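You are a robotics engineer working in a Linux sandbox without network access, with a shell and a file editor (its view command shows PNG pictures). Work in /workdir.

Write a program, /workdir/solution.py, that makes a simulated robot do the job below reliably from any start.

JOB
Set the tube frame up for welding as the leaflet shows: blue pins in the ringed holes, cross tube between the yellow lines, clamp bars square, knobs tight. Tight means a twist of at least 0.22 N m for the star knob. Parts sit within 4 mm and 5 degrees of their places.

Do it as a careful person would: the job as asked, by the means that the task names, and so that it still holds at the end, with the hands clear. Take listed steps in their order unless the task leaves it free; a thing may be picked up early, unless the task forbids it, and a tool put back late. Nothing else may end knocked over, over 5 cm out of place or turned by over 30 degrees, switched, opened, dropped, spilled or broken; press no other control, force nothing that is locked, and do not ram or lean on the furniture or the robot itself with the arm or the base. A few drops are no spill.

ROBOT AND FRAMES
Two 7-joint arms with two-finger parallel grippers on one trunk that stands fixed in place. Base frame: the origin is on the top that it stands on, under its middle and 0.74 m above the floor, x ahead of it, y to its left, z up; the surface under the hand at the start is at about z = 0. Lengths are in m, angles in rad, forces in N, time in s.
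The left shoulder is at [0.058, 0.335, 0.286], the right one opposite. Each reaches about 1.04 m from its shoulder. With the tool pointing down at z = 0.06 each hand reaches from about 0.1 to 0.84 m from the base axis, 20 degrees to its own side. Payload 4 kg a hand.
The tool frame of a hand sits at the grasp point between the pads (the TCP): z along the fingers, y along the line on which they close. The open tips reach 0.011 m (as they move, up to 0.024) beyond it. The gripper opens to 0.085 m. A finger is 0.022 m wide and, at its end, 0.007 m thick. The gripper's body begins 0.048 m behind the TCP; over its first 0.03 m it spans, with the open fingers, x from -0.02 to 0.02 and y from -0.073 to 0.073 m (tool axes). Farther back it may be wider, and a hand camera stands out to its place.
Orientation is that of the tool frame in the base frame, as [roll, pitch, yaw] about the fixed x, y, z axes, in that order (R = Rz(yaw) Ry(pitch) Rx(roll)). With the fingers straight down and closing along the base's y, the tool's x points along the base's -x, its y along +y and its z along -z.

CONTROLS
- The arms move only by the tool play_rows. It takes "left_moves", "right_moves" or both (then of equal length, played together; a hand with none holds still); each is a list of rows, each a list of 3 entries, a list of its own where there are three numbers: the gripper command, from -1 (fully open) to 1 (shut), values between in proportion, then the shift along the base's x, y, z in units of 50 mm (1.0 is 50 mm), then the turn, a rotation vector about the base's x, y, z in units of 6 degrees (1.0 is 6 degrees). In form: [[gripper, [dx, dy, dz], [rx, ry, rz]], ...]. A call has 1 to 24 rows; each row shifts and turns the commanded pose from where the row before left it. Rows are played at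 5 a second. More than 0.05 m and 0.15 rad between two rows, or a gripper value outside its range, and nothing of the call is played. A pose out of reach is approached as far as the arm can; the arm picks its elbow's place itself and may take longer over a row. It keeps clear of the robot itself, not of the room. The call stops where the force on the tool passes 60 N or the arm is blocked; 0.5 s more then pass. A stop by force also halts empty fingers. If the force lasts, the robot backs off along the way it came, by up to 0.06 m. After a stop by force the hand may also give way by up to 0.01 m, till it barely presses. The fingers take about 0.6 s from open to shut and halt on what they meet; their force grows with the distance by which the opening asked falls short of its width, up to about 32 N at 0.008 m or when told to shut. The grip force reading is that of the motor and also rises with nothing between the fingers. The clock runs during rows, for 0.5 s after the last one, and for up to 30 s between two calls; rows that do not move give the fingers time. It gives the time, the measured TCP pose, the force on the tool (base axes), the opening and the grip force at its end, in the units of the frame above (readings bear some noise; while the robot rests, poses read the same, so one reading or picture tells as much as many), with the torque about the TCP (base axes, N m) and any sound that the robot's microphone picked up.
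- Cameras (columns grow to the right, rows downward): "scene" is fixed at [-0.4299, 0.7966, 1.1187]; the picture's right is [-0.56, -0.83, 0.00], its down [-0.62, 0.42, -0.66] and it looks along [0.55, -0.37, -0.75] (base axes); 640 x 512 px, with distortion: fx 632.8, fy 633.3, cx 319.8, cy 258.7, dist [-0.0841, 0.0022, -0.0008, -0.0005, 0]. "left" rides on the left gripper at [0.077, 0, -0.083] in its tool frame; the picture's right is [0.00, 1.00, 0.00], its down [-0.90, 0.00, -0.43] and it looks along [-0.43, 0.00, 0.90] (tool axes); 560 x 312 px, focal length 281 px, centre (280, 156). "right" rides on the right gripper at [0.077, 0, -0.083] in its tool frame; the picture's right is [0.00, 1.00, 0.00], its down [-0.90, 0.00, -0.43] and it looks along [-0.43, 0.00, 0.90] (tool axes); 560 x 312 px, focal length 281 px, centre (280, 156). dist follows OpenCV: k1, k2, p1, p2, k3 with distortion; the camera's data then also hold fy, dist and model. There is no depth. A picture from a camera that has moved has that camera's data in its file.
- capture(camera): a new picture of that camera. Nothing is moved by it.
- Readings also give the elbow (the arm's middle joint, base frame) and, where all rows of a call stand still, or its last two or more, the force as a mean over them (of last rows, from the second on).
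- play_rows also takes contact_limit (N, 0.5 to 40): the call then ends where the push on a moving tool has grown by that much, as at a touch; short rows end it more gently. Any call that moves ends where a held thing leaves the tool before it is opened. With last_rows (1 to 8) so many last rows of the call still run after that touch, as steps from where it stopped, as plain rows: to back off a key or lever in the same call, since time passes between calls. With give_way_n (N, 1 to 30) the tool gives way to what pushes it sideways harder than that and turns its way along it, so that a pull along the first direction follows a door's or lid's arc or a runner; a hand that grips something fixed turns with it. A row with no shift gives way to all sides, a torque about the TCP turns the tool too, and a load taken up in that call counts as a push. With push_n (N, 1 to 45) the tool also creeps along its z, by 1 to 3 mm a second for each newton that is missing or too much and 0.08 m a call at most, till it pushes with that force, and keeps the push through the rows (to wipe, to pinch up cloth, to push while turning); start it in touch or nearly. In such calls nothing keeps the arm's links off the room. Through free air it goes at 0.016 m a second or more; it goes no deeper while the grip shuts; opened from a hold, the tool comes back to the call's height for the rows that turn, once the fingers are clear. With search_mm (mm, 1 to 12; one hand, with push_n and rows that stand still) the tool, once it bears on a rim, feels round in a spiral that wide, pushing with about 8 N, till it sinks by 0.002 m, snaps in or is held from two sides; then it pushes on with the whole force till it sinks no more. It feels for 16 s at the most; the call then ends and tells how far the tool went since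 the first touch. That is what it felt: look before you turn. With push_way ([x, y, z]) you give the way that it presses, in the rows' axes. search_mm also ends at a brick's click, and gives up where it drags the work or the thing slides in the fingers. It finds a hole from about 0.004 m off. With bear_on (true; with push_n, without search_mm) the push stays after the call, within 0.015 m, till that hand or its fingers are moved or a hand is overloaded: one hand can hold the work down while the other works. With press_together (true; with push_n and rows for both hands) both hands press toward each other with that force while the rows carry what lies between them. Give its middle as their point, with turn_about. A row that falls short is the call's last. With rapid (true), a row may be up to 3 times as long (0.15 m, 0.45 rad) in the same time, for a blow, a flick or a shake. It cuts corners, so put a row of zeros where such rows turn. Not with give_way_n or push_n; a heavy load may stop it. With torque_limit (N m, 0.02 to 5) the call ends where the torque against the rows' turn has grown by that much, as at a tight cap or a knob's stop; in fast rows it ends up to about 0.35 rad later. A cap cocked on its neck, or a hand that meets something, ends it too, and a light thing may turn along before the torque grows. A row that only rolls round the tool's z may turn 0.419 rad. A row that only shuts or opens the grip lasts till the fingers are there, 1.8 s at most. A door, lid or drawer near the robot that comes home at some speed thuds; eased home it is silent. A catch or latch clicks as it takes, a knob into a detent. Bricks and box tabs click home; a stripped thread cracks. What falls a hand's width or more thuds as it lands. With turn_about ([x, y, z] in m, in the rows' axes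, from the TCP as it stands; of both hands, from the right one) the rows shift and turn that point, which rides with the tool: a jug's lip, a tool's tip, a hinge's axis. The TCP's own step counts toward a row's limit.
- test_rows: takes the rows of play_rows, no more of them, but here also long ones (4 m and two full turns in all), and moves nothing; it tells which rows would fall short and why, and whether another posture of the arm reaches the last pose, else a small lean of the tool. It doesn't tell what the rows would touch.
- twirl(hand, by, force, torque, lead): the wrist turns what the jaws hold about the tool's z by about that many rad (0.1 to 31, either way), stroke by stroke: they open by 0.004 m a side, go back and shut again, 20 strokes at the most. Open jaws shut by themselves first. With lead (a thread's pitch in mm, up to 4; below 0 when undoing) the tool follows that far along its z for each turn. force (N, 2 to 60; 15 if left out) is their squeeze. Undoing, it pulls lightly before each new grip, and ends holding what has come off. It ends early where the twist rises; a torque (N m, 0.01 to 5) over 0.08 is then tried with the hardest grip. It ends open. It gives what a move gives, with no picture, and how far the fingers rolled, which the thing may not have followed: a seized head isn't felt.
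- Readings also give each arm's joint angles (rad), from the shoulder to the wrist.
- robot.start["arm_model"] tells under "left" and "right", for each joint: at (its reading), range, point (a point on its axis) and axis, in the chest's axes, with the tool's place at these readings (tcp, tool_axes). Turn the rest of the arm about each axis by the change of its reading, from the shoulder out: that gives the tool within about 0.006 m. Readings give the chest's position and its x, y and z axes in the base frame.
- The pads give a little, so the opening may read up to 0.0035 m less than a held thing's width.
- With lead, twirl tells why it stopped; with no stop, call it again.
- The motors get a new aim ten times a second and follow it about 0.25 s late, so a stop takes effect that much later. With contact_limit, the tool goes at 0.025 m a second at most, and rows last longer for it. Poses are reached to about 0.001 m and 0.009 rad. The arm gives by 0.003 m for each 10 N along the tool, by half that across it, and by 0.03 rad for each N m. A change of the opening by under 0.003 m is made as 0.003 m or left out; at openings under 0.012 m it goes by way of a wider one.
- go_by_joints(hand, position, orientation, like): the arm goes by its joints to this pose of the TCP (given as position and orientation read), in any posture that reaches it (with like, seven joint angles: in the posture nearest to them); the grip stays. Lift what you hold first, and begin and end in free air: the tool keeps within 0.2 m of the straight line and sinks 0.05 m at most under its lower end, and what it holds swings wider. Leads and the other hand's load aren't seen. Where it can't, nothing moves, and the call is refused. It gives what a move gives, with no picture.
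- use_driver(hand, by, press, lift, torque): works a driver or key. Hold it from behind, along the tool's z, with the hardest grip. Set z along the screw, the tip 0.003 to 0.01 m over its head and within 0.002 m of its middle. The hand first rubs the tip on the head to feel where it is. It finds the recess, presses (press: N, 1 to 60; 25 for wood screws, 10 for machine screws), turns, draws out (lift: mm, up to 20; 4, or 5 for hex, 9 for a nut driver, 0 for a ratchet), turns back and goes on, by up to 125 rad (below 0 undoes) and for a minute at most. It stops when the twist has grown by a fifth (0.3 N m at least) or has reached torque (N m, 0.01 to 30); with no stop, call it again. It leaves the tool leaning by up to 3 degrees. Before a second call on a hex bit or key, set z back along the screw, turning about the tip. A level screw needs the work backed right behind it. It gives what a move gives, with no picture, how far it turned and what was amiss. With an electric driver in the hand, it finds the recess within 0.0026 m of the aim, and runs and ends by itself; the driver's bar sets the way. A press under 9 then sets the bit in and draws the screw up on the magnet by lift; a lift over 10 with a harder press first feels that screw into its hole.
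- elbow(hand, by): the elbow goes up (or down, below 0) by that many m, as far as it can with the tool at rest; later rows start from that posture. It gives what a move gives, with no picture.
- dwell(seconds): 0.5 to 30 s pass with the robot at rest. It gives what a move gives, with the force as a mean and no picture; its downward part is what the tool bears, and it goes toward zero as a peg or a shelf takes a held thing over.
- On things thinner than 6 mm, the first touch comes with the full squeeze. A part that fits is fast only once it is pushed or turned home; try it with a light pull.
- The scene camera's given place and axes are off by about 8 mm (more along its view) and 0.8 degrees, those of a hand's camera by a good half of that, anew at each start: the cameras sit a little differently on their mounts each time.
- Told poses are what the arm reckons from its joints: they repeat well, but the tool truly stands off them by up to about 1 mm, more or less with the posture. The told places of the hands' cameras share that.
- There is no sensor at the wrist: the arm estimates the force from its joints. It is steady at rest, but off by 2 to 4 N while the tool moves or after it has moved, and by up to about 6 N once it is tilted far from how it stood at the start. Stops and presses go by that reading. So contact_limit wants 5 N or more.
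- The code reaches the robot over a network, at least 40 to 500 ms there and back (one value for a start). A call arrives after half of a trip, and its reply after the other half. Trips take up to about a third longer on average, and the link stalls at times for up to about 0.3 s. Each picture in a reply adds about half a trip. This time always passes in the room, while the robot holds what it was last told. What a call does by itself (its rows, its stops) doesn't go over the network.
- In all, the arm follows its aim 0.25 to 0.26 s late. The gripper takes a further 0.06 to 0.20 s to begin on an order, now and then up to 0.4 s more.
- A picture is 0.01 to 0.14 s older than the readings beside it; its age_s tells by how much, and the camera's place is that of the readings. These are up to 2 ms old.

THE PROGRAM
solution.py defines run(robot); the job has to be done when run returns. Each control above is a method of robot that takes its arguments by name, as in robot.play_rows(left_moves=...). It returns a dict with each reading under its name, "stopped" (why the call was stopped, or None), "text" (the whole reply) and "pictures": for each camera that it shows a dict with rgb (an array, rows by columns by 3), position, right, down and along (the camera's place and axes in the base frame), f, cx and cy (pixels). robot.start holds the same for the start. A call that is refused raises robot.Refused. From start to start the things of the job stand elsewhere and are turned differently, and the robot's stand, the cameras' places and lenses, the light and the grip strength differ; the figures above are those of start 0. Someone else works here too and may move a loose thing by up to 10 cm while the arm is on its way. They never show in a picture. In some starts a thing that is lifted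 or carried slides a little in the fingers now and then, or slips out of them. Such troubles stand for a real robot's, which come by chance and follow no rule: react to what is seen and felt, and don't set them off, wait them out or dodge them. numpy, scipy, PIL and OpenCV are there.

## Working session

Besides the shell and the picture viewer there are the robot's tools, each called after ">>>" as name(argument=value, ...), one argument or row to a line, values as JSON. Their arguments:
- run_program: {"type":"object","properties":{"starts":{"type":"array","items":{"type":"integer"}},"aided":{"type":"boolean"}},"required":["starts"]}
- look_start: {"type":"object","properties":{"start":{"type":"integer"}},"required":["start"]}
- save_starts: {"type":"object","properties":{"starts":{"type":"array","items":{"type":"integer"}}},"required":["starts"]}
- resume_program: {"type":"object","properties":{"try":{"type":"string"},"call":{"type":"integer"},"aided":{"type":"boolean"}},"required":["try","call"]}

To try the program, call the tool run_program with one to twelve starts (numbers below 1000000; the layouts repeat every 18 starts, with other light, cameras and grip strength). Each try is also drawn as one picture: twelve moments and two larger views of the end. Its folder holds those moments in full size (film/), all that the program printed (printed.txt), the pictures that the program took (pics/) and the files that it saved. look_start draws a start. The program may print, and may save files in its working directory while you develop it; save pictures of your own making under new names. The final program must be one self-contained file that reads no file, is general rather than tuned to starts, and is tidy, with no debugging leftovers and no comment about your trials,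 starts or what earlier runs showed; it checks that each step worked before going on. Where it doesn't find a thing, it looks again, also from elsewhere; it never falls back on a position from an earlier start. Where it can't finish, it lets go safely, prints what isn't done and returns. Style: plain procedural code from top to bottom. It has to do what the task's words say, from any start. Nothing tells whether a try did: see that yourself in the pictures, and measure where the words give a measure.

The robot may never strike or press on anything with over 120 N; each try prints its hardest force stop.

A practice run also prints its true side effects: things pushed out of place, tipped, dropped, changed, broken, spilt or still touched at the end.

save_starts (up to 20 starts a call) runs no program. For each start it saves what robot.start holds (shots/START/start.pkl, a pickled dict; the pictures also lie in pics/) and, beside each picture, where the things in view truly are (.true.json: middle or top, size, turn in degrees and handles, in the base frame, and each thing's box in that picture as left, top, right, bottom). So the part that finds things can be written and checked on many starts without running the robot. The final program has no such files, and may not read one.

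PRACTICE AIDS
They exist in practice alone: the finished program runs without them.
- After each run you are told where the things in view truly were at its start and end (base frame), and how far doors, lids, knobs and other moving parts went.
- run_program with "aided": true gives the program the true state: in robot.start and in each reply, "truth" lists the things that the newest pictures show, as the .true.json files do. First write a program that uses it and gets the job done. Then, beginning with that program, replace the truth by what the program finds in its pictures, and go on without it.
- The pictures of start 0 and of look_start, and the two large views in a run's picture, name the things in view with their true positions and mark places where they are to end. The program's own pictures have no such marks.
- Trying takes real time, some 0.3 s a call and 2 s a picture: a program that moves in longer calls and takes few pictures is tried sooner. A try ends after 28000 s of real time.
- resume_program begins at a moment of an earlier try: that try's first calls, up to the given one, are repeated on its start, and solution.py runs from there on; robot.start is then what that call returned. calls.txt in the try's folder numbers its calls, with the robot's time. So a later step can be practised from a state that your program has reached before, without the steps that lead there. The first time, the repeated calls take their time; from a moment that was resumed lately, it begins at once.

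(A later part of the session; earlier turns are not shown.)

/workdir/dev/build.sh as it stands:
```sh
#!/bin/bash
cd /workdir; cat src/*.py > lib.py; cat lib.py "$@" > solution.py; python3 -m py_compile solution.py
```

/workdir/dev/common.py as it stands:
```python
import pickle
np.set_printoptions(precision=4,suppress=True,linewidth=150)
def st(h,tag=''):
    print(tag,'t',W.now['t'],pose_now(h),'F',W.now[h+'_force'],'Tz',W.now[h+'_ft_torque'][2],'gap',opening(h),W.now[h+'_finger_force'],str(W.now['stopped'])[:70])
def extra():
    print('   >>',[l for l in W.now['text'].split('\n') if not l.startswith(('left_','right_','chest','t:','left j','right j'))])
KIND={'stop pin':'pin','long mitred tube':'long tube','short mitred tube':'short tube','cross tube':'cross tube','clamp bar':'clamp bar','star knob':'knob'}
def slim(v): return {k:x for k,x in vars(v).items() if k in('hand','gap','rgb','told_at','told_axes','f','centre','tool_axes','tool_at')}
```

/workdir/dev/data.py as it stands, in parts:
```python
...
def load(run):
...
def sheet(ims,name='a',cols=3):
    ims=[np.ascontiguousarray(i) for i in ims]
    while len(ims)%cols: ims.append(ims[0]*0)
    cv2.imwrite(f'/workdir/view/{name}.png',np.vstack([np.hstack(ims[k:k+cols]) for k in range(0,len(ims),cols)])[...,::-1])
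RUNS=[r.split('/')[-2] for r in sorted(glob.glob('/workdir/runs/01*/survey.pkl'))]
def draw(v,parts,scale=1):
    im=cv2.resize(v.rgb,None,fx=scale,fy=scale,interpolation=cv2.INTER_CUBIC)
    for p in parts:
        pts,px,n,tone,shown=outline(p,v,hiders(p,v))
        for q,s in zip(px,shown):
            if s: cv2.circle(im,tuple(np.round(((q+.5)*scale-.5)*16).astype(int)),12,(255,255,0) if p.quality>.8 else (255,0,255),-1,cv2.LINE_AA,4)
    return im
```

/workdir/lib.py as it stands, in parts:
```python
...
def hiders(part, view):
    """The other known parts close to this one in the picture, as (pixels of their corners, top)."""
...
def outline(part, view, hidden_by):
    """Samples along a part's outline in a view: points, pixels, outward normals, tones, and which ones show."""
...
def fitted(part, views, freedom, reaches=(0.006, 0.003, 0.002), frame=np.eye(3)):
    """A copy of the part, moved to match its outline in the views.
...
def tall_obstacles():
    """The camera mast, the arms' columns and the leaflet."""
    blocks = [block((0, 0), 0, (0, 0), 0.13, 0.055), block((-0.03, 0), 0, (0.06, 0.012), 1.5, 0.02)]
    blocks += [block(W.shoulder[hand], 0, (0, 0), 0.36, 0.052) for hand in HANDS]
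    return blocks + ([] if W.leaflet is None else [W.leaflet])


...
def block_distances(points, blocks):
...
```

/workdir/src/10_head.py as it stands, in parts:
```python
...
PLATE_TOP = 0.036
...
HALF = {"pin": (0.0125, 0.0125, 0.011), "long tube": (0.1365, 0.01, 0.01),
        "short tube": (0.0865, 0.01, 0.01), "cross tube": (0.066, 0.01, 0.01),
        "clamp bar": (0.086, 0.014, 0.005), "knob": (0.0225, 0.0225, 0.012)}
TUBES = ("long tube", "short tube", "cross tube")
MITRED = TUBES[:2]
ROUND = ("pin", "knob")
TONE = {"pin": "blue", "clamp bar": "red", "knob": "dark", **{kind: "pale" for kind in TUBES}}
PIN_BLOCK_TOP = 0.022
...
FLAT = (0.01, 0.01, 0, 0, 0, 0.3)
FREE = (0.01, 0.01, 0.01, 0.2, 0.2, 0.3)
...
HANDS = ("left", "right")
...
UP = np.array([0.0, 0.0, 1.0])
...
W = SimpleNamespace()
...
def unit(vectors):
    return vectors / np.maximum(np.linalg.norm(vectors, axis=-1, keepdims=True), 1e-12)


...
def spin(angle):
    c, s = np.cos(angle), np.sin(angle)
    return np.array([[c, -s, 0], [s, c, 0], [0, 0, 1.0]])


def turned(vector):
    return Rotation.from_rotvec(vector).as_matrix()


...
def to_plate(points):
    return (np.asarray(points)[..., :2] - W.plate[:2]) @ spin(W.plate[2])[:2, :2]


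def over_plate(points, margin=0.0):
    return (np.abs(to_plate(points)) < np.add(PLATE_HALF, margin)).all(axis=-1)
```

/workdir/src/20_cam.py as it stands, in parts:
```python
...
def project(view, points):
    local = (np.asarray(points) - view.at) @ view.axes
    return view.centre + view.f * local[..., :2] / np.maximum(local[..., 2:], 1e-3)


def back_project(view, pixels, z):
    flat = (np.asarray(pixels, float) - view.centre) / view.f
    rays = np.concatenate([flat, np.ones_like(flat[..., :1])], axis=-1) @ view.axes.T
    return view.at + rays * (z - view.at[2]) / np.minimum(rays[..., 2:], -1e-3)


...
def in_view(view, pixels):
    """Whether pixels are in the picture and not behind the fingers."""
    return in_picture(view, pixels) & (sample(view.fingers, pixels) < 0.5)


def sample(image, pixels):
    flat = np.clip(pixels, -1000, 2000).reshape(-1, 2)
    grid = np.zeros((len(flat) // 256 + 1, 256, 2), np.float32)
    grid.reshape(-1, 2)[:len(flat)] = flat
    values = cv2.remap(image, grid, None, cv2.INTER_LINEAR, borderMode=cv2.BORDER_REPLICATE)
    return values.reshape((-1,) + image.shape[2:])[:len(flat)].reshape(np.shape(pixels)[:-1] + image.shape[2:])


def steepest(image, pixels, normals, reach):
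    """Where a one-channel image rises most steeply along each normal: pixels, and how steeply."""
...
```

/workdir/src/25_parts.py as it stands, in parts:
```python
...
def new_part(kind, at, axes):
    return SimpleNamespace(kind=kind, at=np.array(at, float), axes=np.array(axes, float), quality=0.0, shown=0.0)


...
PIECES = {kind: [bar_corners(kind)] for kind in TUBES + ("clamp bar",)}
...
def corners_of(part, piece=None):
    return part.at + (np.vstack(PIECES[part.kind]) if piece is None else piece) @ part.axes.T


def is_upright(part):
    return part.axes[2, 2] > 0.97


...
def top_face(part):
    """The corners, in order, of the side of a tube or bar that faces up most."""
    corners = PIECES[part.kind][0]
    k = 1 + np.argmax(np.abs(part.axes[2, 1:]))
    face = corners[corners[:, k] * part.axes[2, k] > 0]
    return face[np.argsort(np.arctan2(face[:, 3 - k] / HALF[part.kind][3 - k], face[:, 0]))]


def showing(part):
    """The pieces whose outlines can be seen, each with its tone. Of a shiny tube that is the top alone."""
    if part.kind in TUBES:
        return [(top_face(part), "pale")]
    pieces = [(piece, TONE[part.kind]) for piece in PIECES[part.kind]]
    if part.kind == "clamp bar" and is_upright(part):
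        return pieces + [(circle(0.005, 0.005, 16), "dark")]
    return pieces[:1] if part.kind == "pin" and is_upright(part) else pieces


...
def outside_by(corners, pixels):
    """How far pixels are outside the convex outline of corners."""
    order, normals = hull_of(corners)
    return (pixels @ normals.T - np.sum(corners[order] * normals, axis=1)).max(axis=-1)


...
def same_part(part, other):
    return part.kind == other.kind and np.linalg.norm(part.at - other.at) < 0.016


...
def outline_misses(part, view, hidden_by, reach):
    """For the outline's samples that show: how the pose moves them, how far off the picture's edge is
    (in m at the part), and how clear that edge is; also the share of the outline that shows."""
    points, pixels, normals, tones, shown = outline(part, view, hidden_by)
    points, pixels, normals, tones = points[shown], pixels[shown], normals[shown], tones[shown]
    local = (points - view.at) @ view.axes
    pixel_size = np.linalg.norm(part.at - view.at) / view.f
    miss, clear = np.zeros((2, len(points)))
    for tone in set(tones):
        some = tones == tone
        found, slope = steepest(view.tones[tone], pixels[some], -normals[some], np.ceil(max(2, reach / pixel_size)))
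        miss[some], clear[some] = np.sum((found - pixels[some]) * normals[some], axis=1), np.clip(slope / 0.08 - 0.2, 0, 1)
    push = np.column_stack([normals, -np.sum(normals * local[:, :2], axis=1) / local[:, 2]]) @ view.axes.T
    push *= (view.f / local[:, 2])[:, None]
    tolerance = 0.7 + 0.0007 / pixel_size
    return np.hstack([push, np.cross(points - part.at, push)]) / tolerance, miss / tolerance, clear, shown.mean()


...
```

View /workdir/view/a.png

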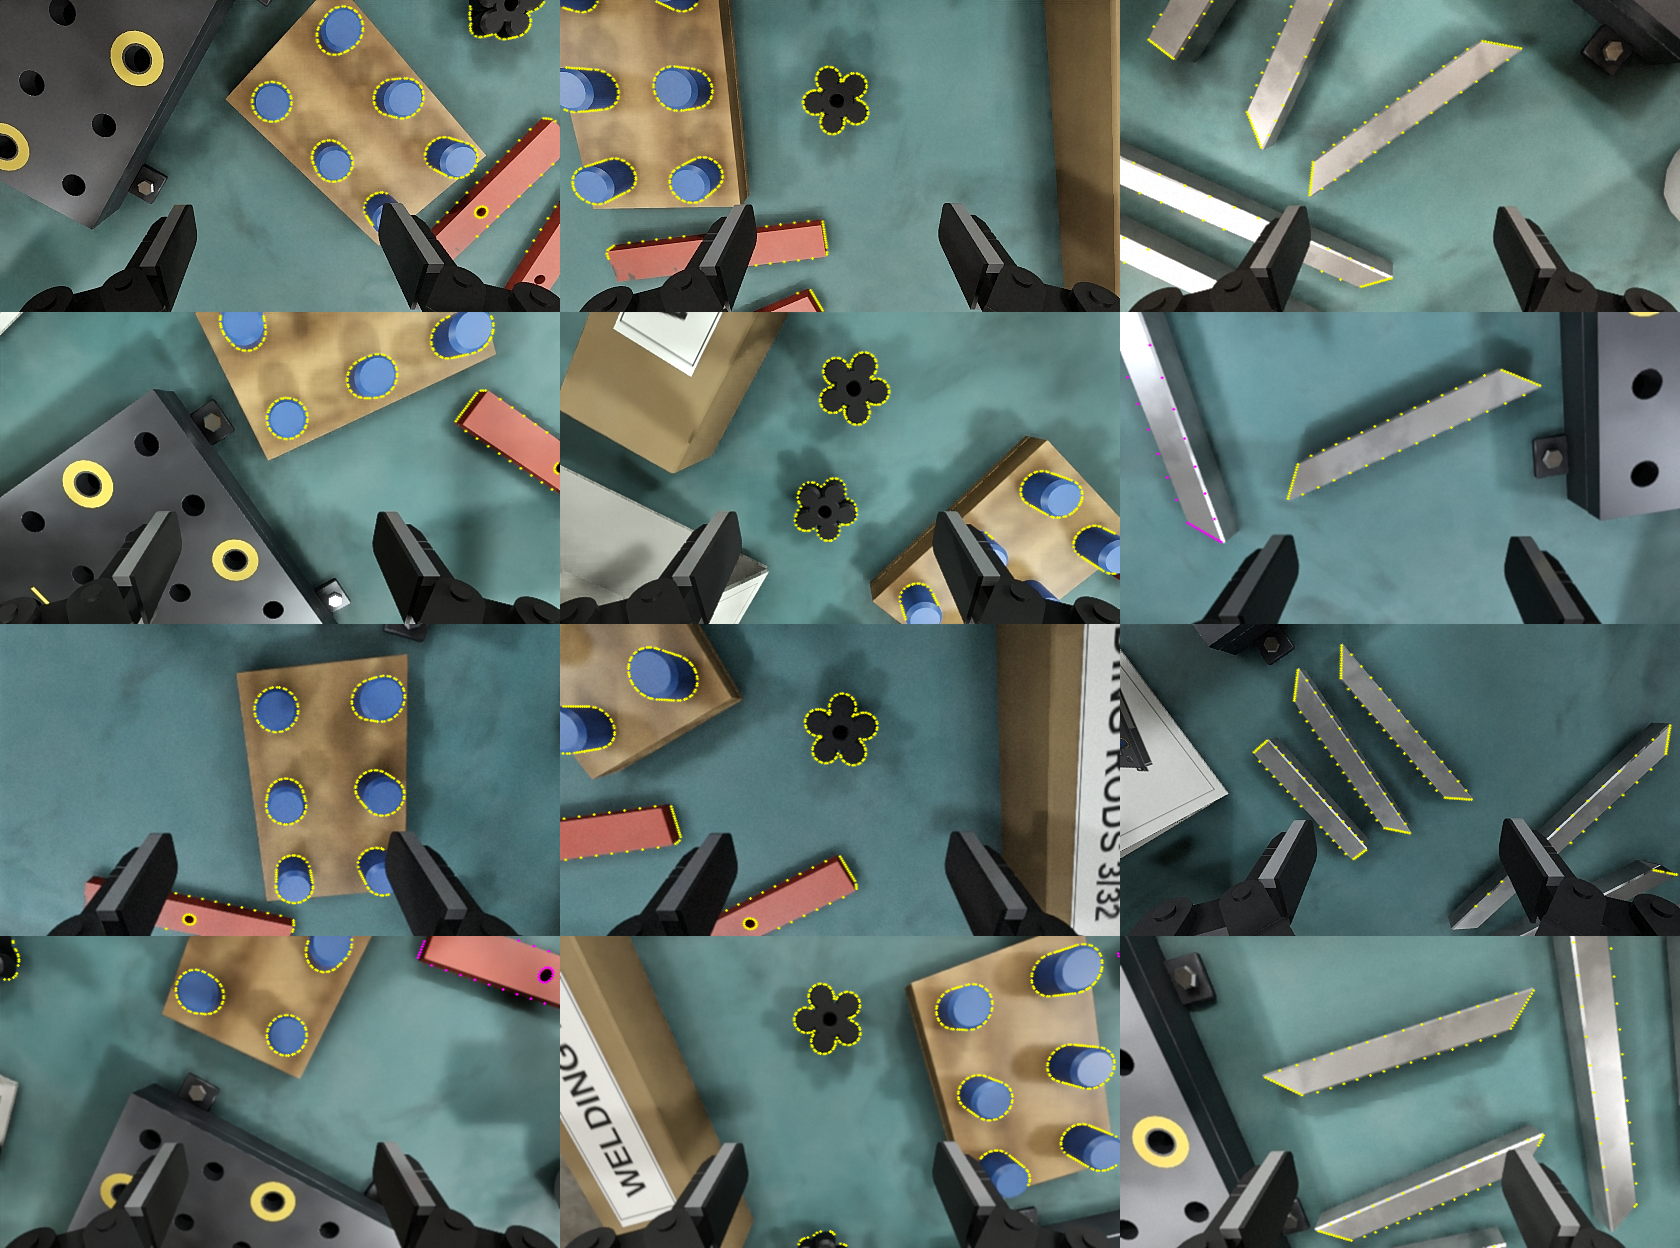

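```bash
cd /workdir; cat > dev/f2.py <<'E'
import sys; sys.path.insert(0,'/workdir/dev')
from data import *
np.set_printoptions(precision=2,suppress=True)
E={}; ims=[]
for r in RUNS:
    o,t=load(r); W.parts=t
    for p in t:
        h='left' if p.kind in TUBES else 'right'; vs=o[h][1]+o[h][2]
        a=fitted(p,vs,FLAT)
        for v in vs:
            pts,px,n,tones,sh=outline(a,v,hiders(a,v)); ps=np.linalg.norm(a.at-v.at)/v.f
            if ps>.001 or sh.mean()<.5: continue
            loc=(pts-a.at)@a.axes
            for tone in set(tones):
                m=sh&(tones==tone)
                if not m.any(): continue
                f,sl=steepest(v.tones[tone],px[m],-n[m],3); miss=((f-px[m])*n[m]).sum(1)*ps*1000
                for l,mi,s in zip(loc[m],miss,sl):
                    c=('top' if l[2]>HALF[p.kind][2]-.0025 else 'low')
                    if p.kind not in ROUND: c+=' side' if abs(abs(l[1])-HALF[p.kind][1])<1e-5 else ' end'
                    E.setdefault((p.kind,tone,c),[]).append((mi,s))
            if p.kind=='clamp bar' and a.quality<.85 or p.kind=='long tube' and a.quality<.9:
                c=np.clip(project(v,a.at).astype(int),[93,52],[560-94,312-53]); ims.append(draw(v,[a],3)[3*(c[1]-52):3*(c[1]+52),3*(c[0]-93):3*(c[0]+93)])
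for k in sorted(E): e=np.array(E[k]); print(k,len(e),'miss',np.quantile(e[:,0],[.1,.5,.9]),'slope',np.quantile(e[:,1],[.02,.1,.5]))
sheet(ims[:9])
E
python3 dev/f2.py
```

```text
('clamp bar', np.str_('dark'), 'top end') 381 miss [-1.54 -0.72 -0.12] slope [0.63 0.7  0.87]
('clamp bar', np.str_('red'), 'low end') 65 miss [-1.46 -0.78  0.62] slope [0.4  0.42 0.47]
('clamp bar', np.str_('red'), 'low side') 383 miss [-0.24  0.41  1.17] slope [0.36 0.4  0.45]
('clamp bar', np.str_('red'), 'top end') 437 miss [-0.84  0.02  0.5 ] slope [0.26 0.29 0.46]
('clamp bar', np.str_('red'), 'top side') 282 miss [-0.07  0.25  1.1 ] slope [0.25 0.37 0.43]
('cross tube', np.str_('pale'), 'top end') 220 miss [-0.14  0.04  0.21] slope [0.38 0.45 0.6 ]
('cross tube', np.str_('pale'), 'top side') 291 miss [-0.89 -0.15  0.73] slope [0.42 0.5  0.67]
('knob', np.str_('dark'), 'low') 464 miss [-0.6  -0.12  0.25] slope [0.07 0.2  0.46]
('knob', np.str_('dark'), 'top') 1045 miss [-0.64 -0.22  0.07] slope [0.08 0.28 0.49]
('long tube', np.str_('pale'), 'top end') 508 miss [-0.17  0.18  0.84] slope [0.15 0.26 0.66]
('long tube', np.str_('pale'), 'top side') 528 miss [-1.09 -0.15  0.86] slope [0.35 0.44 0.67]
('pin', np.str_('blue'), 'low') 2250 miss [-0.64 -0.16  0.19] slope [0.33 0.41 0.52]
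('pin', np.str_('blue'), 'top') 1840 miss [-0.4   0.01  0.37] slope [0.25 0.33 0.59]
('short tube', np.str_('pale'), 'top end') 756 miss [-0.28  0.06  0.44] slope [0.24 0.5  0.85]
('short tube', np.str_('pale'), 'top side') 786 miss [-1.23 -0.35  0.49] slope [0.38 0.45 0.62]
```

View /workdir/view/a.png

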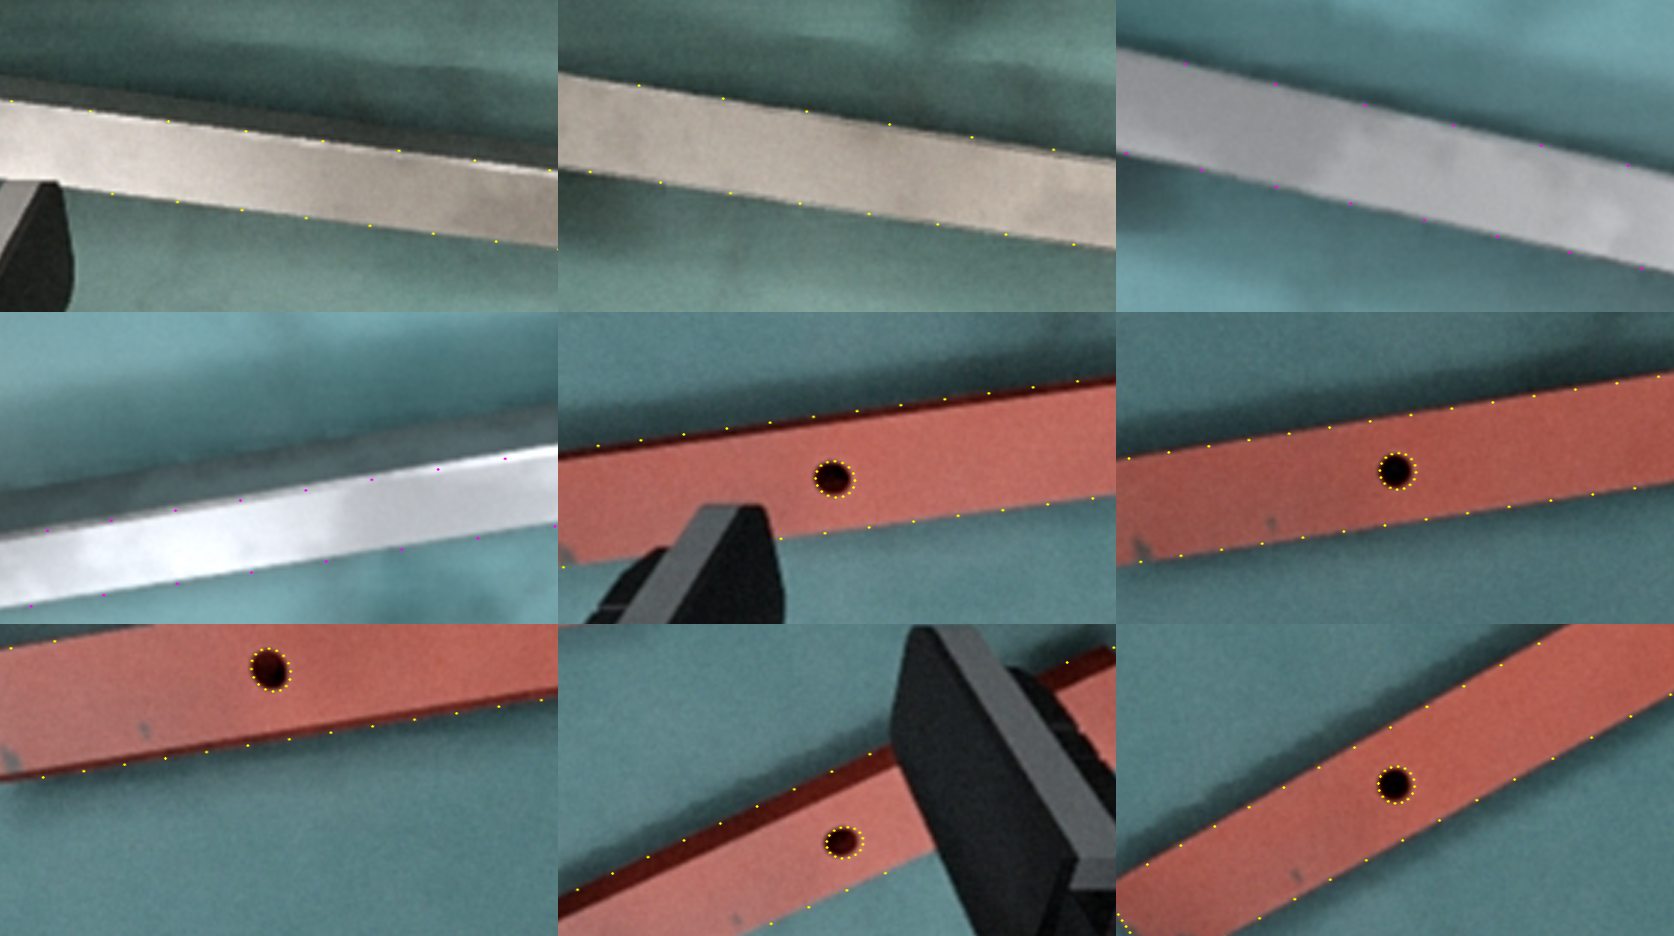

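```bash
cd /workdir; sed -i 's/circle(0.005, 0.005, 16)/circle(0.0044, 0.005, 16)/; s/tolerance = 0.7 + 0.0007 \/ pixel_size/tolerance = 0.6 + 0.001 \/ pixel_size/' src/25_parts.py
cat > src/27_find.py <<'E'


# ---------------------------------------------------------------- finding parts in pictures

def depth_below(kind, axes):
    """How far a part with these axes reaches below its middle; a pin's shank may be in a hole."""
    pieces = PIECES[kind][:1] if kind == "pin" else PIECES[kind]
    return -(np.vstack(pieces) @ axes[2]).min()


def levels_under(kind, point):
    """The heights on which a part may rest here, the likeliest first."""
    if over_plate(point, 0.005):
        return [PLATE_TOP + rise for rise in {"pin": (0, 0.016, 0.02), "knob": (0.03, 0, 0.02)}.get(kind, (0, 0.02))]
    return [PIN_BLOCK_TOP, 0.0, 0.016] if kind == "pin" else [0.0, PIN_BLOCK_TOP]


def canonical(part):
    """The same part, with those of its alike axes that put z up most and, for a pin, y level."""
    if part.kind == "pin":
        side = np.cross(UP, part.axes[:, 2]) + [0, 1e-9, 0]
        part.axes = np.column_stack([np.cross(unit(side), part.axes[:, 2]), unit(side), part.axes[:, 2]])
    elif part.kind != "knob":
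        alike = [np.eye(3), turned([0, np.pi, 0])]
        alike += [turned([side * np.pi / 2, 0, 0]) for side in (-1, 1) if part.kind == "cross tube"]
        part.axes = max((part.axes @ turn for turn in alike), key=lambda axes: axes[2, 2])
    return part


def laid_flat(part):
    """The part on its nearest flat side, on the nearest level that may bear it."""
    if part.kind in ROUND and abs(part.axes[2, 2]) < 0.7:
        up = unit(UP - part.axes[2, 2] * part.axes[:, 2])
    else:
        k = 2 if part.kind in ROUND else 1 + np.argmax(np.abs(part.axes[2, 1:]))
        up = part.axes[:, k] * np.sign(part.axes[2, k])
    axes = Rotation.align_vectors([UP], [up])[0].as_matrix() @ part.axes
    heights = np.add(levels_under(part.kind, part.at), depth_below(part.kind, axes))
    return new_part(part.kind, [*part.at[:2], heights[np.argmin(np.abs(heights - part.at[2]))]], axes)


def measured(part, views, reaches=(0.006, 0.003, 0.002)):
    """The part as it lies in the views: flat, unless it matches clearly better aslant."""
    flat = fitted(laid_flat(part), views, FLAT, reaches)
    if flat.quality > 0.92:
        return canonical(flat)
    free = fitted(part, views, FREE, reaches)
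    flat = max(flat, fitted(laid_flat(free), views, FLAT, reaches[1:]), key=quality)
    return canonical(flat if flat.quality > free.quality - 0.12 else free)


def quality(part):
    return part.quality


def covered(view, pixel, kinds):
    """Whether a pixel belongs to a known part of these kinds."""
    return any(part.kind in kinds and outside_by(project(view, corners_of(part)), pixel) < 4 for part in W.parts)


def on_bench(point):
    return block_distances(point, tall_obstacles()) > 0 and (np.abs(to_plate(point)) < (0.8, 0.5)).all()


def blobs(view, kind):
    """The middles of the patches that have a round part's tone and about its size."""
    levels, area = {"pin": ((0.45,), 6e-4), "knob": (np.arange(-2.7, -1.3, 0.2), 1.3e-3)}[kind]
    middles = []
    for level in levels:
        mask = ((view.tones[TONE[kind]] > level) & (view.fingers < 0.5)).astype(np.uint8)
        _, _, boxes, centres = cv2.connectedComponentsWithStats(cv2.morphologyEx(mask, cv2.MORPH_OPEN, np.ones((5, 5))))
        for (_, _, width, height, count), centre in zip(boxes[1:], centres[1:]):
            point = back_project(view, centre, 0.03)
            size = count * (np.linalg.norm(point - view.at) / view.f) ** 2 / area
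            if (0.45 < size < 2.6 and count > 0.45 * max(width, height) ** 2 * min(size, 1) and on_bench(point)
                    and all(np.linalg.norm(centre - middle) > 6 for middle in middles)):
                middles.append(centre)
    return middles


def round_guesses(view, kind, pixel, fallen):
    """Poses that a pin or knob seen at this pixel may have; a fallen one may lie any way up."""
    turns = [spin(yaw) for yaw in ((0.0,) if kind == "pin" else (0.0, 0.42, 0.84))]
    ways = [np.eye(3)]
    if fallen:
        ways += [turned([0, np.pi, 0])] + [spin(k * np.pi / 4) @ turned([0, tilt, 0])
                                           for tilt in (np.pi / 2, 0.7, 2.4) for k in range(8)]
    levels = levels_under(kind, back_project(view, pixel, 0.04))
    for way, turn, level in itertools.product(ways, turns, levels if fallen else levels[:1]):
        axes = way @ turn
        middle = back_project(view, pixel, level + depth_below(kind, axes))
        yield new_part(kind, middle + 0.004 * axes[:, 2] * (kind == "pin") * [1, 1, 0], axes)


def round_parts(views, kind, fallen):
    for view in views:
        for pixel in blobs(view, kind):
            if not covered(view, pixel, HALF):
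                guesses = list(round_guesses(view, kind, pixel, fallen))
                guesses.sort(key=lambda guess: -likeness(guess, views))
                yield max((measured(guess, views, (0.008, 0.005, 0.003)) for guess in guesses[:5]), key=quality)


def likeness(part, views):
    """A quick and lenient measure of how well a part's outline matches the views."""
    steps = [np.zeros(5)]
    for view in views:
        if in_view(view, project(view, part.at[None]))[0]:
            _, pixels, normals, _, shown = outline(part, view, [])
            normals = normals * 0.004 * view.f / np.linalg.norm(part.at - view.at)
            tone = view.tones[TONE[part.kind]]
            steps.append(np.clip(sample(tone, pixels - normals) - sample(tone, pixels + normals), -0.5, 0.5)[shown])
    return np.concatenate(steps).mean() / 0.5


def edge_score(views, tone, points, outward):
    """How clearly the tone falls outward at each point, as a mean over the views that show it."""
    total, count = 0.15, 0.5
    span = outward * (0.004 if tone == "red" else 0.0028)
    for view in views:
        inner, outer = project(view, points - span), project(view, points + span)
        shown = in_view(view, outer)
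        total = total + shown * np.clip((sample(view.tones[tone], inner) - sample(view.tones[tone], outer)) / 0.4, -1, 1)
        count = count + shown
    return total / count


def straight_edges(view, tone):
    """The straight edges in a picture as pairs of pixels, the longest first."""
    picture = np.clip(view.tones[tone] * 50 + (100 if tone == "red" else -50), 0, 255).astype(np.uint8)
    found = cv2.createLineSegmentDetector(scale=0.6).detect(picture)[0]
    edges = np.zeros((0, 2, 2)) if found is None else found.reshape(-1, 2, 2).astype(float)
    lengths = np.linalg.norm(edges[:, 1] - edges[:, 0], axis=1)
    return [edges[k] for k in np.argsort(-lengths) if lengths[k] > 22 and in_view(view, edges[k].mean(axis=0)[None])[0]]


def strip_along(edge, view, views, kind, fallen):
    """The middle and axes of a top face of this kind's width that has this edge; None if there is none."""
    _, width, height = HALF[kind]
    tops = np.add(levels_under(kind, back_project(view, edge.mean(axis=0), 0.04)), 2 * height)
    heights = [(top, top) for top in tops]
    if fallen:
        heights += list(itertools.product(np.arange(0.01, 0.11, 0.005), repeat=2))
    heights = np.array(heights * 2)
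    ends = back_project(view, edge, heights[:, :, None])
    ends[len(ends) // 2:] = ends[len(ends) // 2:, ::-1]
    along = unit(ends[:, 1] - ends[:, 0])
    across = unit(np.cross(UP, along))
    middles = ends[:, :1] + np.linspace(0.1, 0.9, 6)[:, None] * (ends[:, 1:] - ends[:, :1]) + width * across[:, None]
    score = np.minimum(*[edge_score(views, TONE[kind], middles + side * width * across[:, None],
                                    side * across[:, None]).mean(axis=1) for side in (-1, 1)])
    k = np.argmax(score - 0.15 * np.abs(along[:, 2]) - (np.abs(along[:, 2]) > 0.65))
    if score[k] < 0.4 or not on_bench(middles[k].mean(axis=0)):
        return None
    return middles[k].mean(axis=0), np.column_stack([along[k], across[k], np.cross(along[k], across[k])])


def part_on_strip(middle, axes, views, kind, roll):
    """The part with its top face on a strip, shifted along it to where its outline matches best."""
    part = new_part(kind, middle - HALF[kind][2] * axes[:, 2], axes @ turned([roll, 0, 0]))
    face = corners_of(part, top_face(part))
    sides = np.roll(face, -1, axis=0) - face
    outward = unit(np.cross(sides, axes[:, 2]))
    outward *= np.sign(outward[0] @ (face[0] - middle))
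    shifts = np.arange(-HALF[kind][0], HALF[kind][0], 0.002)[:, None] * axes[:, 0]
    points = face[:, None] + np.linspace(0.12, 0.88, 7)[:, None] * sides[:, None] + shifts[:, None, None]
    score = edge_score(views, TONE[kind], points, outward[:, None]).mean(axis=(1, 2))
    part.at, part.quality = part.at + shifts[np.argmax(score)], score.max()
    return part


def long_parts(views, kinds, fallen):
    rolls = {kind: [0.0, np.pi, np.pi / 2, -np.pi / 2][:4 if fallen else 2] if kind in MITRED else [0.0] for kind in kinds}
    for view in views:
        for edge in straight_edges(view, TONE[kinds[0]]):
            strip = not covered(view, edge.mean(axis=0), kinds) and strip_along(edge, view, views, kinds[0], fallen)
            if strip:
                guess = max((part_on_strip(*strip, views, kind, roll) for kind in kinds for roll in rolls[kind]), key=quality)
                if guess.quality > 0.45:
                    yield measured(canonical(guess), views)


def find_parts(views, kind, fallen=False):
    """Add the parts of this kind (of tubes, all kinds) that show in the views to the known ones."""
    if kind in ROUND:
        found = round_parts(views, kind, fallen)
    else:
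        found = long_parts(views, TUBES if kind in TUBES else (kind,), fallen)
    for part in found:
        if part.quality > 0.72 and part.shown > 0.55 and not any(same_part(part, other) for other in W.parts):
            W.parts.append(part)
E
dev/build.sh; cat > dev/f3.py <<'E'
import sys; sys.path.insert(0,'/workdir/dev')
from data import *
np.set_printoptions(precision=3,suppress=True)
fallen=len(sys.argv)>1
for r in RUNS:
    o,t=load(r); W.parts=[]; ts=[]
    for k in ('pin','clamp bar','knob','long tube'):
        h='left' if k in TUBES else 'right'; t0=time.time(); find_parts(o[h][1]+o[h][0][:1],k,fallen); ts.append(time.time()-t0)
    s=''
    for p in W.parts:
        q=min(t,key=lambda q:np.linalg.norm(q.at-p.at)); d=np.linalg.norm(q.at-p.at)
        ok=q.kind==p.kind and d<.004 and (q.axes[:,1]@p.axes[:,1]>.99 or p.kind not in MITRED) and is_upright(p)
        s+=f' {p.kind[:2]}{p.quality*100:.0f}/{p.shown*100:.0f}' if ok else f' FALSE[{p.kind} {p.at} {p.axes[2]} {p.quality:.2f} {p.shown:.2f} {d:.3f}]'
    for q in t:
        if not any(same_part(p,q) for p in W.parts): s+=f' MISS[{q.kind} {q.at}]'
    print(r,np.round(ts,1),s)
E
python3 dev/f3.py; python3 dev/f3.py fallen
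```

```text
010_start18 [0.1 0.2 2.  0.6]  pi100/100 pi100/100 pi100/100 pi100/100 pi100/100 pi100/100 cl100/100 cl100/100 kn99/100 lo98/100 lo100/100 sh100/100 sh100/100 cr100/100 MISS[knob [0.678 0.051 0.012]]
010_start19 [0.1 0.2 5.8 0.4]  pi100/100 pi100/100 pi100/100 pi100/100 pi100/100 pi100/100 cl100/100 cl100/100 kn100/100 kn98/100 lo99/100 lo100/100 sh100/100 sh100/100 cr91/100
010_start21 [0.1 0.2 4.8 0.5]  pi100/100 pi100/100 pi100/100 pi99/100 pi91/100 pi100/100 cl90/100 cl95/100 kn100/100 kn83/100 lo99/100 lo100/100 sh100/100 sh100/100 cr100/100
010_start23 [0.1 0.3 4.3 0.4]  pi99/100 pi97/100 pi100/100 pi100/100 pi99/100 pi96/100 cl80/100 cl85/100 kn95/100 kn93/100 lo100/100 lo100/100 sh100/89 sh95/84 cr99/100 FALSE[cross tube [0.914 0.419 0.035] [-0.049 -0.117  0.992] 0.75 1.00 0.302]
010_start24 [0.1 0.2 2.8 0.4]  pi100/100 pi100/100 pi100/100 pi100/100 pi100/100 cl72/100 cl85/100 kn94/100 kn93/100 lo99/100 lo100/100 sh98/100 sh100/100 cr98/100 MISS[pin [ 0.068 -0.129  0.033]]
010_start25 [0.2 0.2 3.7 0.7]  pi80/100 pi75/100 cl99/100 cl92/100 kn89/100 lo99/100 lo98/100 sh100/100 sh100/100 cr93/100 MISS[pin [ 0.17  -0.058  0.033]] MISS[pin [ 0.216 -0.098  0.033]] MISS[pin [ 0.178 -0.142  0.033]] MISS[pin [ 0.14  -0.185  0.033]] MISS[knob [ 0.298 -0.262  0.012]]
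010_start18 [ 1.2  0.5 10.1  3.1]  FALSE[pin [ 0.398 -0.162  0.027] [ 0.  0. -1.] 1.00 1.00 0.006] pi100/100 pi100/100 pi100/100 pi100/100 pi100/100 cl100/100 cl100/100 FALSE[knob [ 0.55  -0.115  0.02 ] [-0.426  0.453 -0.783] 0.99 1.00 0.010] FALSE[knob [ 0.843 -0.266  0.04 ] [-0.64   0.768 -0.009] 0.74 0.69 0.332] lo98/100 lo100/100 FALSE[short tube [0.638 0.78  0.073] [ 0.002 -0.99   0.143] 0.88 0.56 0.357] sh100/100 sh100/100 FALSE[short tube [0.41  0.486 0.01 ] [-0. -1.  0.] 1.00 0.98 0.000] FALSE[short tube [0.678 0.857 0.03 ] [-0.642 -0.027  0.766] 0.85 0.68 0.417] MISS[cross tube [0.41  0.486 0.01 ]] MISS[knob [0.678 0.051 0.012]]
010_start19 [ 1.1  1.  32.   1.6]  pi100/100 pi100/100 pi100/100 pi100/100 pi100/100 pi100/100 cl100/100 cl100/100 kn100/100 kn99/100 lo99/100 lo100/100 sh100/100 sh100/100 FALSE[short tube [0.595 0.4   0.01 ] [ 0. -1.  0.] 0.92 1.00 0.001] FALSE[short tube [0.562 0.612 0.092] [-0.019  0.274  0.962] 0.83 1.00 0.093] FALSE[short tube [ 0.27  -0.099  0.097] [0.026 0.998 0.059] 0.78 0.59 0.137] MISS[cross tube [0.596 0.4   0.01 ]]
010_start21 [ 1.3  0.8 24.   2. ]  pi100/100 FALSE[pin [ 0.418 -0.125  0.027] [-0.  0.  1.] 1.00 1.00 0.006] FALSE[pin [ 0.5   -0.148  0.027] [-0.  0.  1.] 1.00 1.00 0.006] pi99/100 pi100/100 pi100/100 cl90/100 cl95/100 FALSE[clamp bar [0.323 0.46  0.042] [-0.11   0.358  0.927] 0.74 0.87 0.045] kn99/100 kn83/100 lo99/100 lo100/100 sh100/70 sh100/100 FALSE[short tube [0.43  0.515 0.01 ] [-0. -1.  0.] 1.00 1.00 0.000] MISS[cross tube [0.43  0.515 0.01 ]]
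010_start23 [ 1.   1.2 21.6  1.9]  pi100/100 pi97/100 pi100/100 pi100/100 pi99/100 pi96/100 cl80/100 cl85/100 FALSE[clamp bar [0.557 0.303 0.06 ] [-0.124  0.383  0.915] 0.73 1.00 0.073] kn95/100 kn80/100 lo100/100 lo100/100 sh100/89 sh100/76 FALSE[short tube [0.64  0.286 0.01 ] [-0. -1.  0.] 1.00 1.00 0.002] FALSE[short tube [ 0.155 -0.072  0.087] [-0.009 -0.994  0.113] 1.00 0.72 0.134] FALSE[cross tube [ 0.544 -0.018  0.095] [-0.003  0.059  0.998] 0.73 0.72 0.193] MISS[cross tube [0.641 0.285 0.01 ]]
010_start24 [ 0.9  0.5 15.7  2.3]  pi100/100 pi100/100 pi100/100 pi100/100 pi100/100 cl72/100 cl85/100 kn91/100 FALSE[knob [ 0.246 -0.201  0.021] [ 0.035 -0.043 -0.998] 0.97 1.00 0.010] lo99/100 lo100/100 sh98/100 sh100/100 FALSE[short tube [0.638 0.207 0.01 ] [-0. -1.  0.] 0.99 1.00 0.001] FALSE[cross tube [ 0.433 -0.127  0.085] [0.174 0.008 0.985] 0.81 0.86 0.216] FALSE[short tube [ 0.432 -0.054  0.034] [ 0.604 -0.063  0.795] 0.79 1.00 0.241] FALSE[cross tube [ 0.185 -0.052  0.024] [0.366 0.113 0.924] 0.83 0.82 0.034] MISS[pin [ 0.068 -0.129  0.033]] MISS[cross tube [0.639 0.206 0.01 ]]
010_start25 [ 1.7  0.5 18.8  3.4]  pi80/100 FALSE[pin [ 0.132 -0.102  0.027] [ 0.  0. -1.] 0.85 1.00 0.006] cl92/100 cl99/100 FALSE[knob [ 0.197 -0.313  0.021] [-0.017 -0.032 -0.999] 0.91 1.00 0.009] lo99/100 lo98/100 sh100/100 sh100/100 cr93/100 FALSE[short tube [ 0.7   -0.009  0.089] [-0.015 -1.     0.008] 0.73 0.67 0.226] MISS[pin [ 0.17  -0.058  0.033]] MISS[pin [ 0.216 -0.098  0.033]] MISS[pin [ 0.178 -0.142  0.033]] MISS[pin [ 0.14  -0.185  0.033]] MISS[knob [ 0.298 -0.262  0.012]]
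```

```bash
cd /workdir; python3 - <<'E'
import sys; sys.path.insert(0,'/workdir/dev')
from data import *
np.set_printoptions(precision=1,suppress=True)
ims=[]
for r in RUNS:
    o,t=load(r); W.parts=t
    for h in HANDS:
      s=''
      for v in o[h][1]+o[h][2]:
        e=[fitted(p,[v],FLAT) for p in t]
        d=[(a.at-p.at)[:2]*1000+(1.4*p.axes[:2,0] if p.kind=='knob' else 0) for a,p in zip(e,t) if a.quality>.85 and a.shown>.85]
        if d: s+=f' {np.mean(d,axis=0)}'
        if r[-2:] in('25',) and h=='right': ims.append(draw(v,t))
      print(r,h,s)
sheet(ims[:9])
E
grep -v '^ *$' runs/010_start25/printed.txt | cut -c1-200 | head -14
```

```text
010_start18 left  [ 1.3 -0.7] [ 1.  -0.7] [ 1.7 -0.4] [ 1.5 -1.2] [0.4 0.3] [1.5 0. ] [ 1.  -0.5] [ 1.6 -0.4] [ 1.4 -0.2]
010_start18 right  [-0.1 -0.6] [ 0.3 -1.1] [ 0.  -0.4] [-0.1 -0.8] [-0.2 -0.1] [-0.1  0.2] [-0.2  0.6] [-0.  -0.7]
010_start19 left  [-0.6 -0. ] [-0.6  0.1] [-1.  -0.3] [-0.7 -0.3] [-0.3  0.6] [-0.5 -0.6] [-0.3 -0.4]
010_start19 right  [-0.  -0.1] [-0.7 -0.2] [-0.8  0.3] [-0.1  0. ] [-0.3  0.2] [ 0.  -0.4] [-0.6 -0.5] [0.2 0.3] [-0.5 -0.1] [-0.2 -0.3]
010_start21 left  [ 1.8 -0.3] [ 1.5 -0. ] [0.6 0.3] [ 0.6 -0.3] [0.  0.1] [ 0.9 -0.2] [0.6 0.7] [0.2 1. ]
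010_start21 right  [-0.4  0.3] [0.4 0.2] [0.7 0.6] [0.3 1. ] [-0.   0.1] [-0.2  0.3] [0.2 0.6] [0.3 1.4] [0.2 0.1] [-0.1  0.3]
010_start23 left  [-0.1  0.6] [-0.9  1.3] [-1.1  0.9] [-0.8  0.6] [-0.6  0.6] [-1.4  1.4] [0.3 0.2] [ 0.1 -0. ]
010_start23 right  [0.6 0.1] [0.4 0.9] [-0.2 -0.4] [ 0.2 -0.3] [-0.3  0.1] [0.8 0.3] [ 0.3 -0. ] [-0.6  0.3] [0.  0.6]
010_start24 left  [-0.4  0.4] [-0.6  0.9] [-0.3  0.3] [-0.1  0.2] [-0.4 -0.3] [-0.3  0.7] [0.3 0. ] [0.3 0.2]
010_start24 right  [0.4 0.9] [ 0.3 -0.6] [-0.2  1. ] [0.3 0.7] [0.1 1. ] [-0.1  0.9] [-0.7  0.6] [0.2 1. ] [0.5 0.1]
010_start25 left  [-1.1  1.3] [-0.7  1.1] [-1.1  0.7] [-0.6  0.4] [-1.   1.1] [-0.6 -0.3] [-1.3  1.2] [-0.2 -0. ] [-0.6  0.6]
010_start25 right  [ 0.2 -0.6] [0.1 0.3] [-0.4 -2. ] [0.4 0.3] [0.1 0.2] [-0.   0.3] [-0.5  0.6] [ 0.3 -0.3] [ 0.  -0.5]
cal right [  330.68   118.31 -2426.07     0.76    -1.89    -3.55     1.4      2.73     1.57] [24, 17, 22, 25, 23, 27, 28] 0.2110455261442604
leaflet (np.float64(0.7152558650289264), array([ 0.5206, -0.1154, -2.3213,  0.21  ,  0.0965,  0.167 ,  0.    ,  1.732 ])) [0.0099 0.301 ]
right [ 0.2166 -0.2109  0.3184  1.1776 -0.197   0.0016] [2.363, 0.483, 2.208, 1.983, -0.208, 1.557, -2.028]
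right [ 0.1678 -0.0241  0.3119 -2.3566  0.1    -0.0016] [2.176, 0.187, 1.183, 1.751, -0.197, 1.421, -0.168]
right [ 0.0215 -0.4606  0.313   0.7906  0.094  -0.0016] [-0.169, -0.817, 0.635, 2.131, 0.356, 1.695, -1.662]
pin [ 0.17  -0.058  0.025] (array([ 0.1942, -0.0892,  0.1149, -1.1866, -0.195 , -0.0036]), array([0.993 , 0.9894, 0.9837, 0.9759, 0.9661]))
pin [ 0.094 -0.146  0.025] (array([ 0.1453, -0.1365,  0.1145, -0.0004, -0.203 , -0.0016]), array([0.993 , 0.9955, 0.9959, 0.9939, 0.9898]))
clamp bar [ 0.02  -0.189  0.005] (array([ 0.0504, -0.1772,  0.226 ,  0.3926, -0.199 ,  0.0036]), array([0.6335, 0.6762, 0.6848, 0.6571, 0.6   ]))
clamp bar [-0.074 -0.229  0.005] (array([-0.0559, -0.1593,  0.1498,  0.7866, -0.197 ,  0.0026]), array([0.8422, 0.9027, 0.8817, 0.7881, 0.6563]))
knob [ 0.298 -0.262  0.012] (array([ 0.277 , -0.2929,  0.1101, -1.9606,  0.1   , -0.0056]), array([0.9682, 0.9499, 0.925 , 0.8945, 0.8598]))
knob [ 0.196 -0.313  0.012] (array([ 0.2329, -0.3338,  0.1574, -0.7886, -0.2   ,  0.0076]), array([0.8973, 0.9027, 0.9023, 0.8962, 0.8844]))
cal left [  329.59   118.88 -2422.88    -2.27    -1.84     2.7     10.28    -4.18    -1.04] [27, 16, 23, 22, 26, 21, 27] 0.1505014005629104
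left [ 0.6521  0.3258  0.3182 -1.9596 -0.201   0.0006] [2.841, -0.791, 2.169, 0.927, 0.834, 1.679, -1.587]
left [ 0.6452  0.3523  0.3185  3.1416 -0.197   0.0016] [2.499, -0.82, 1.791, 1.159, 0.892, 1.522, -0.478]
```

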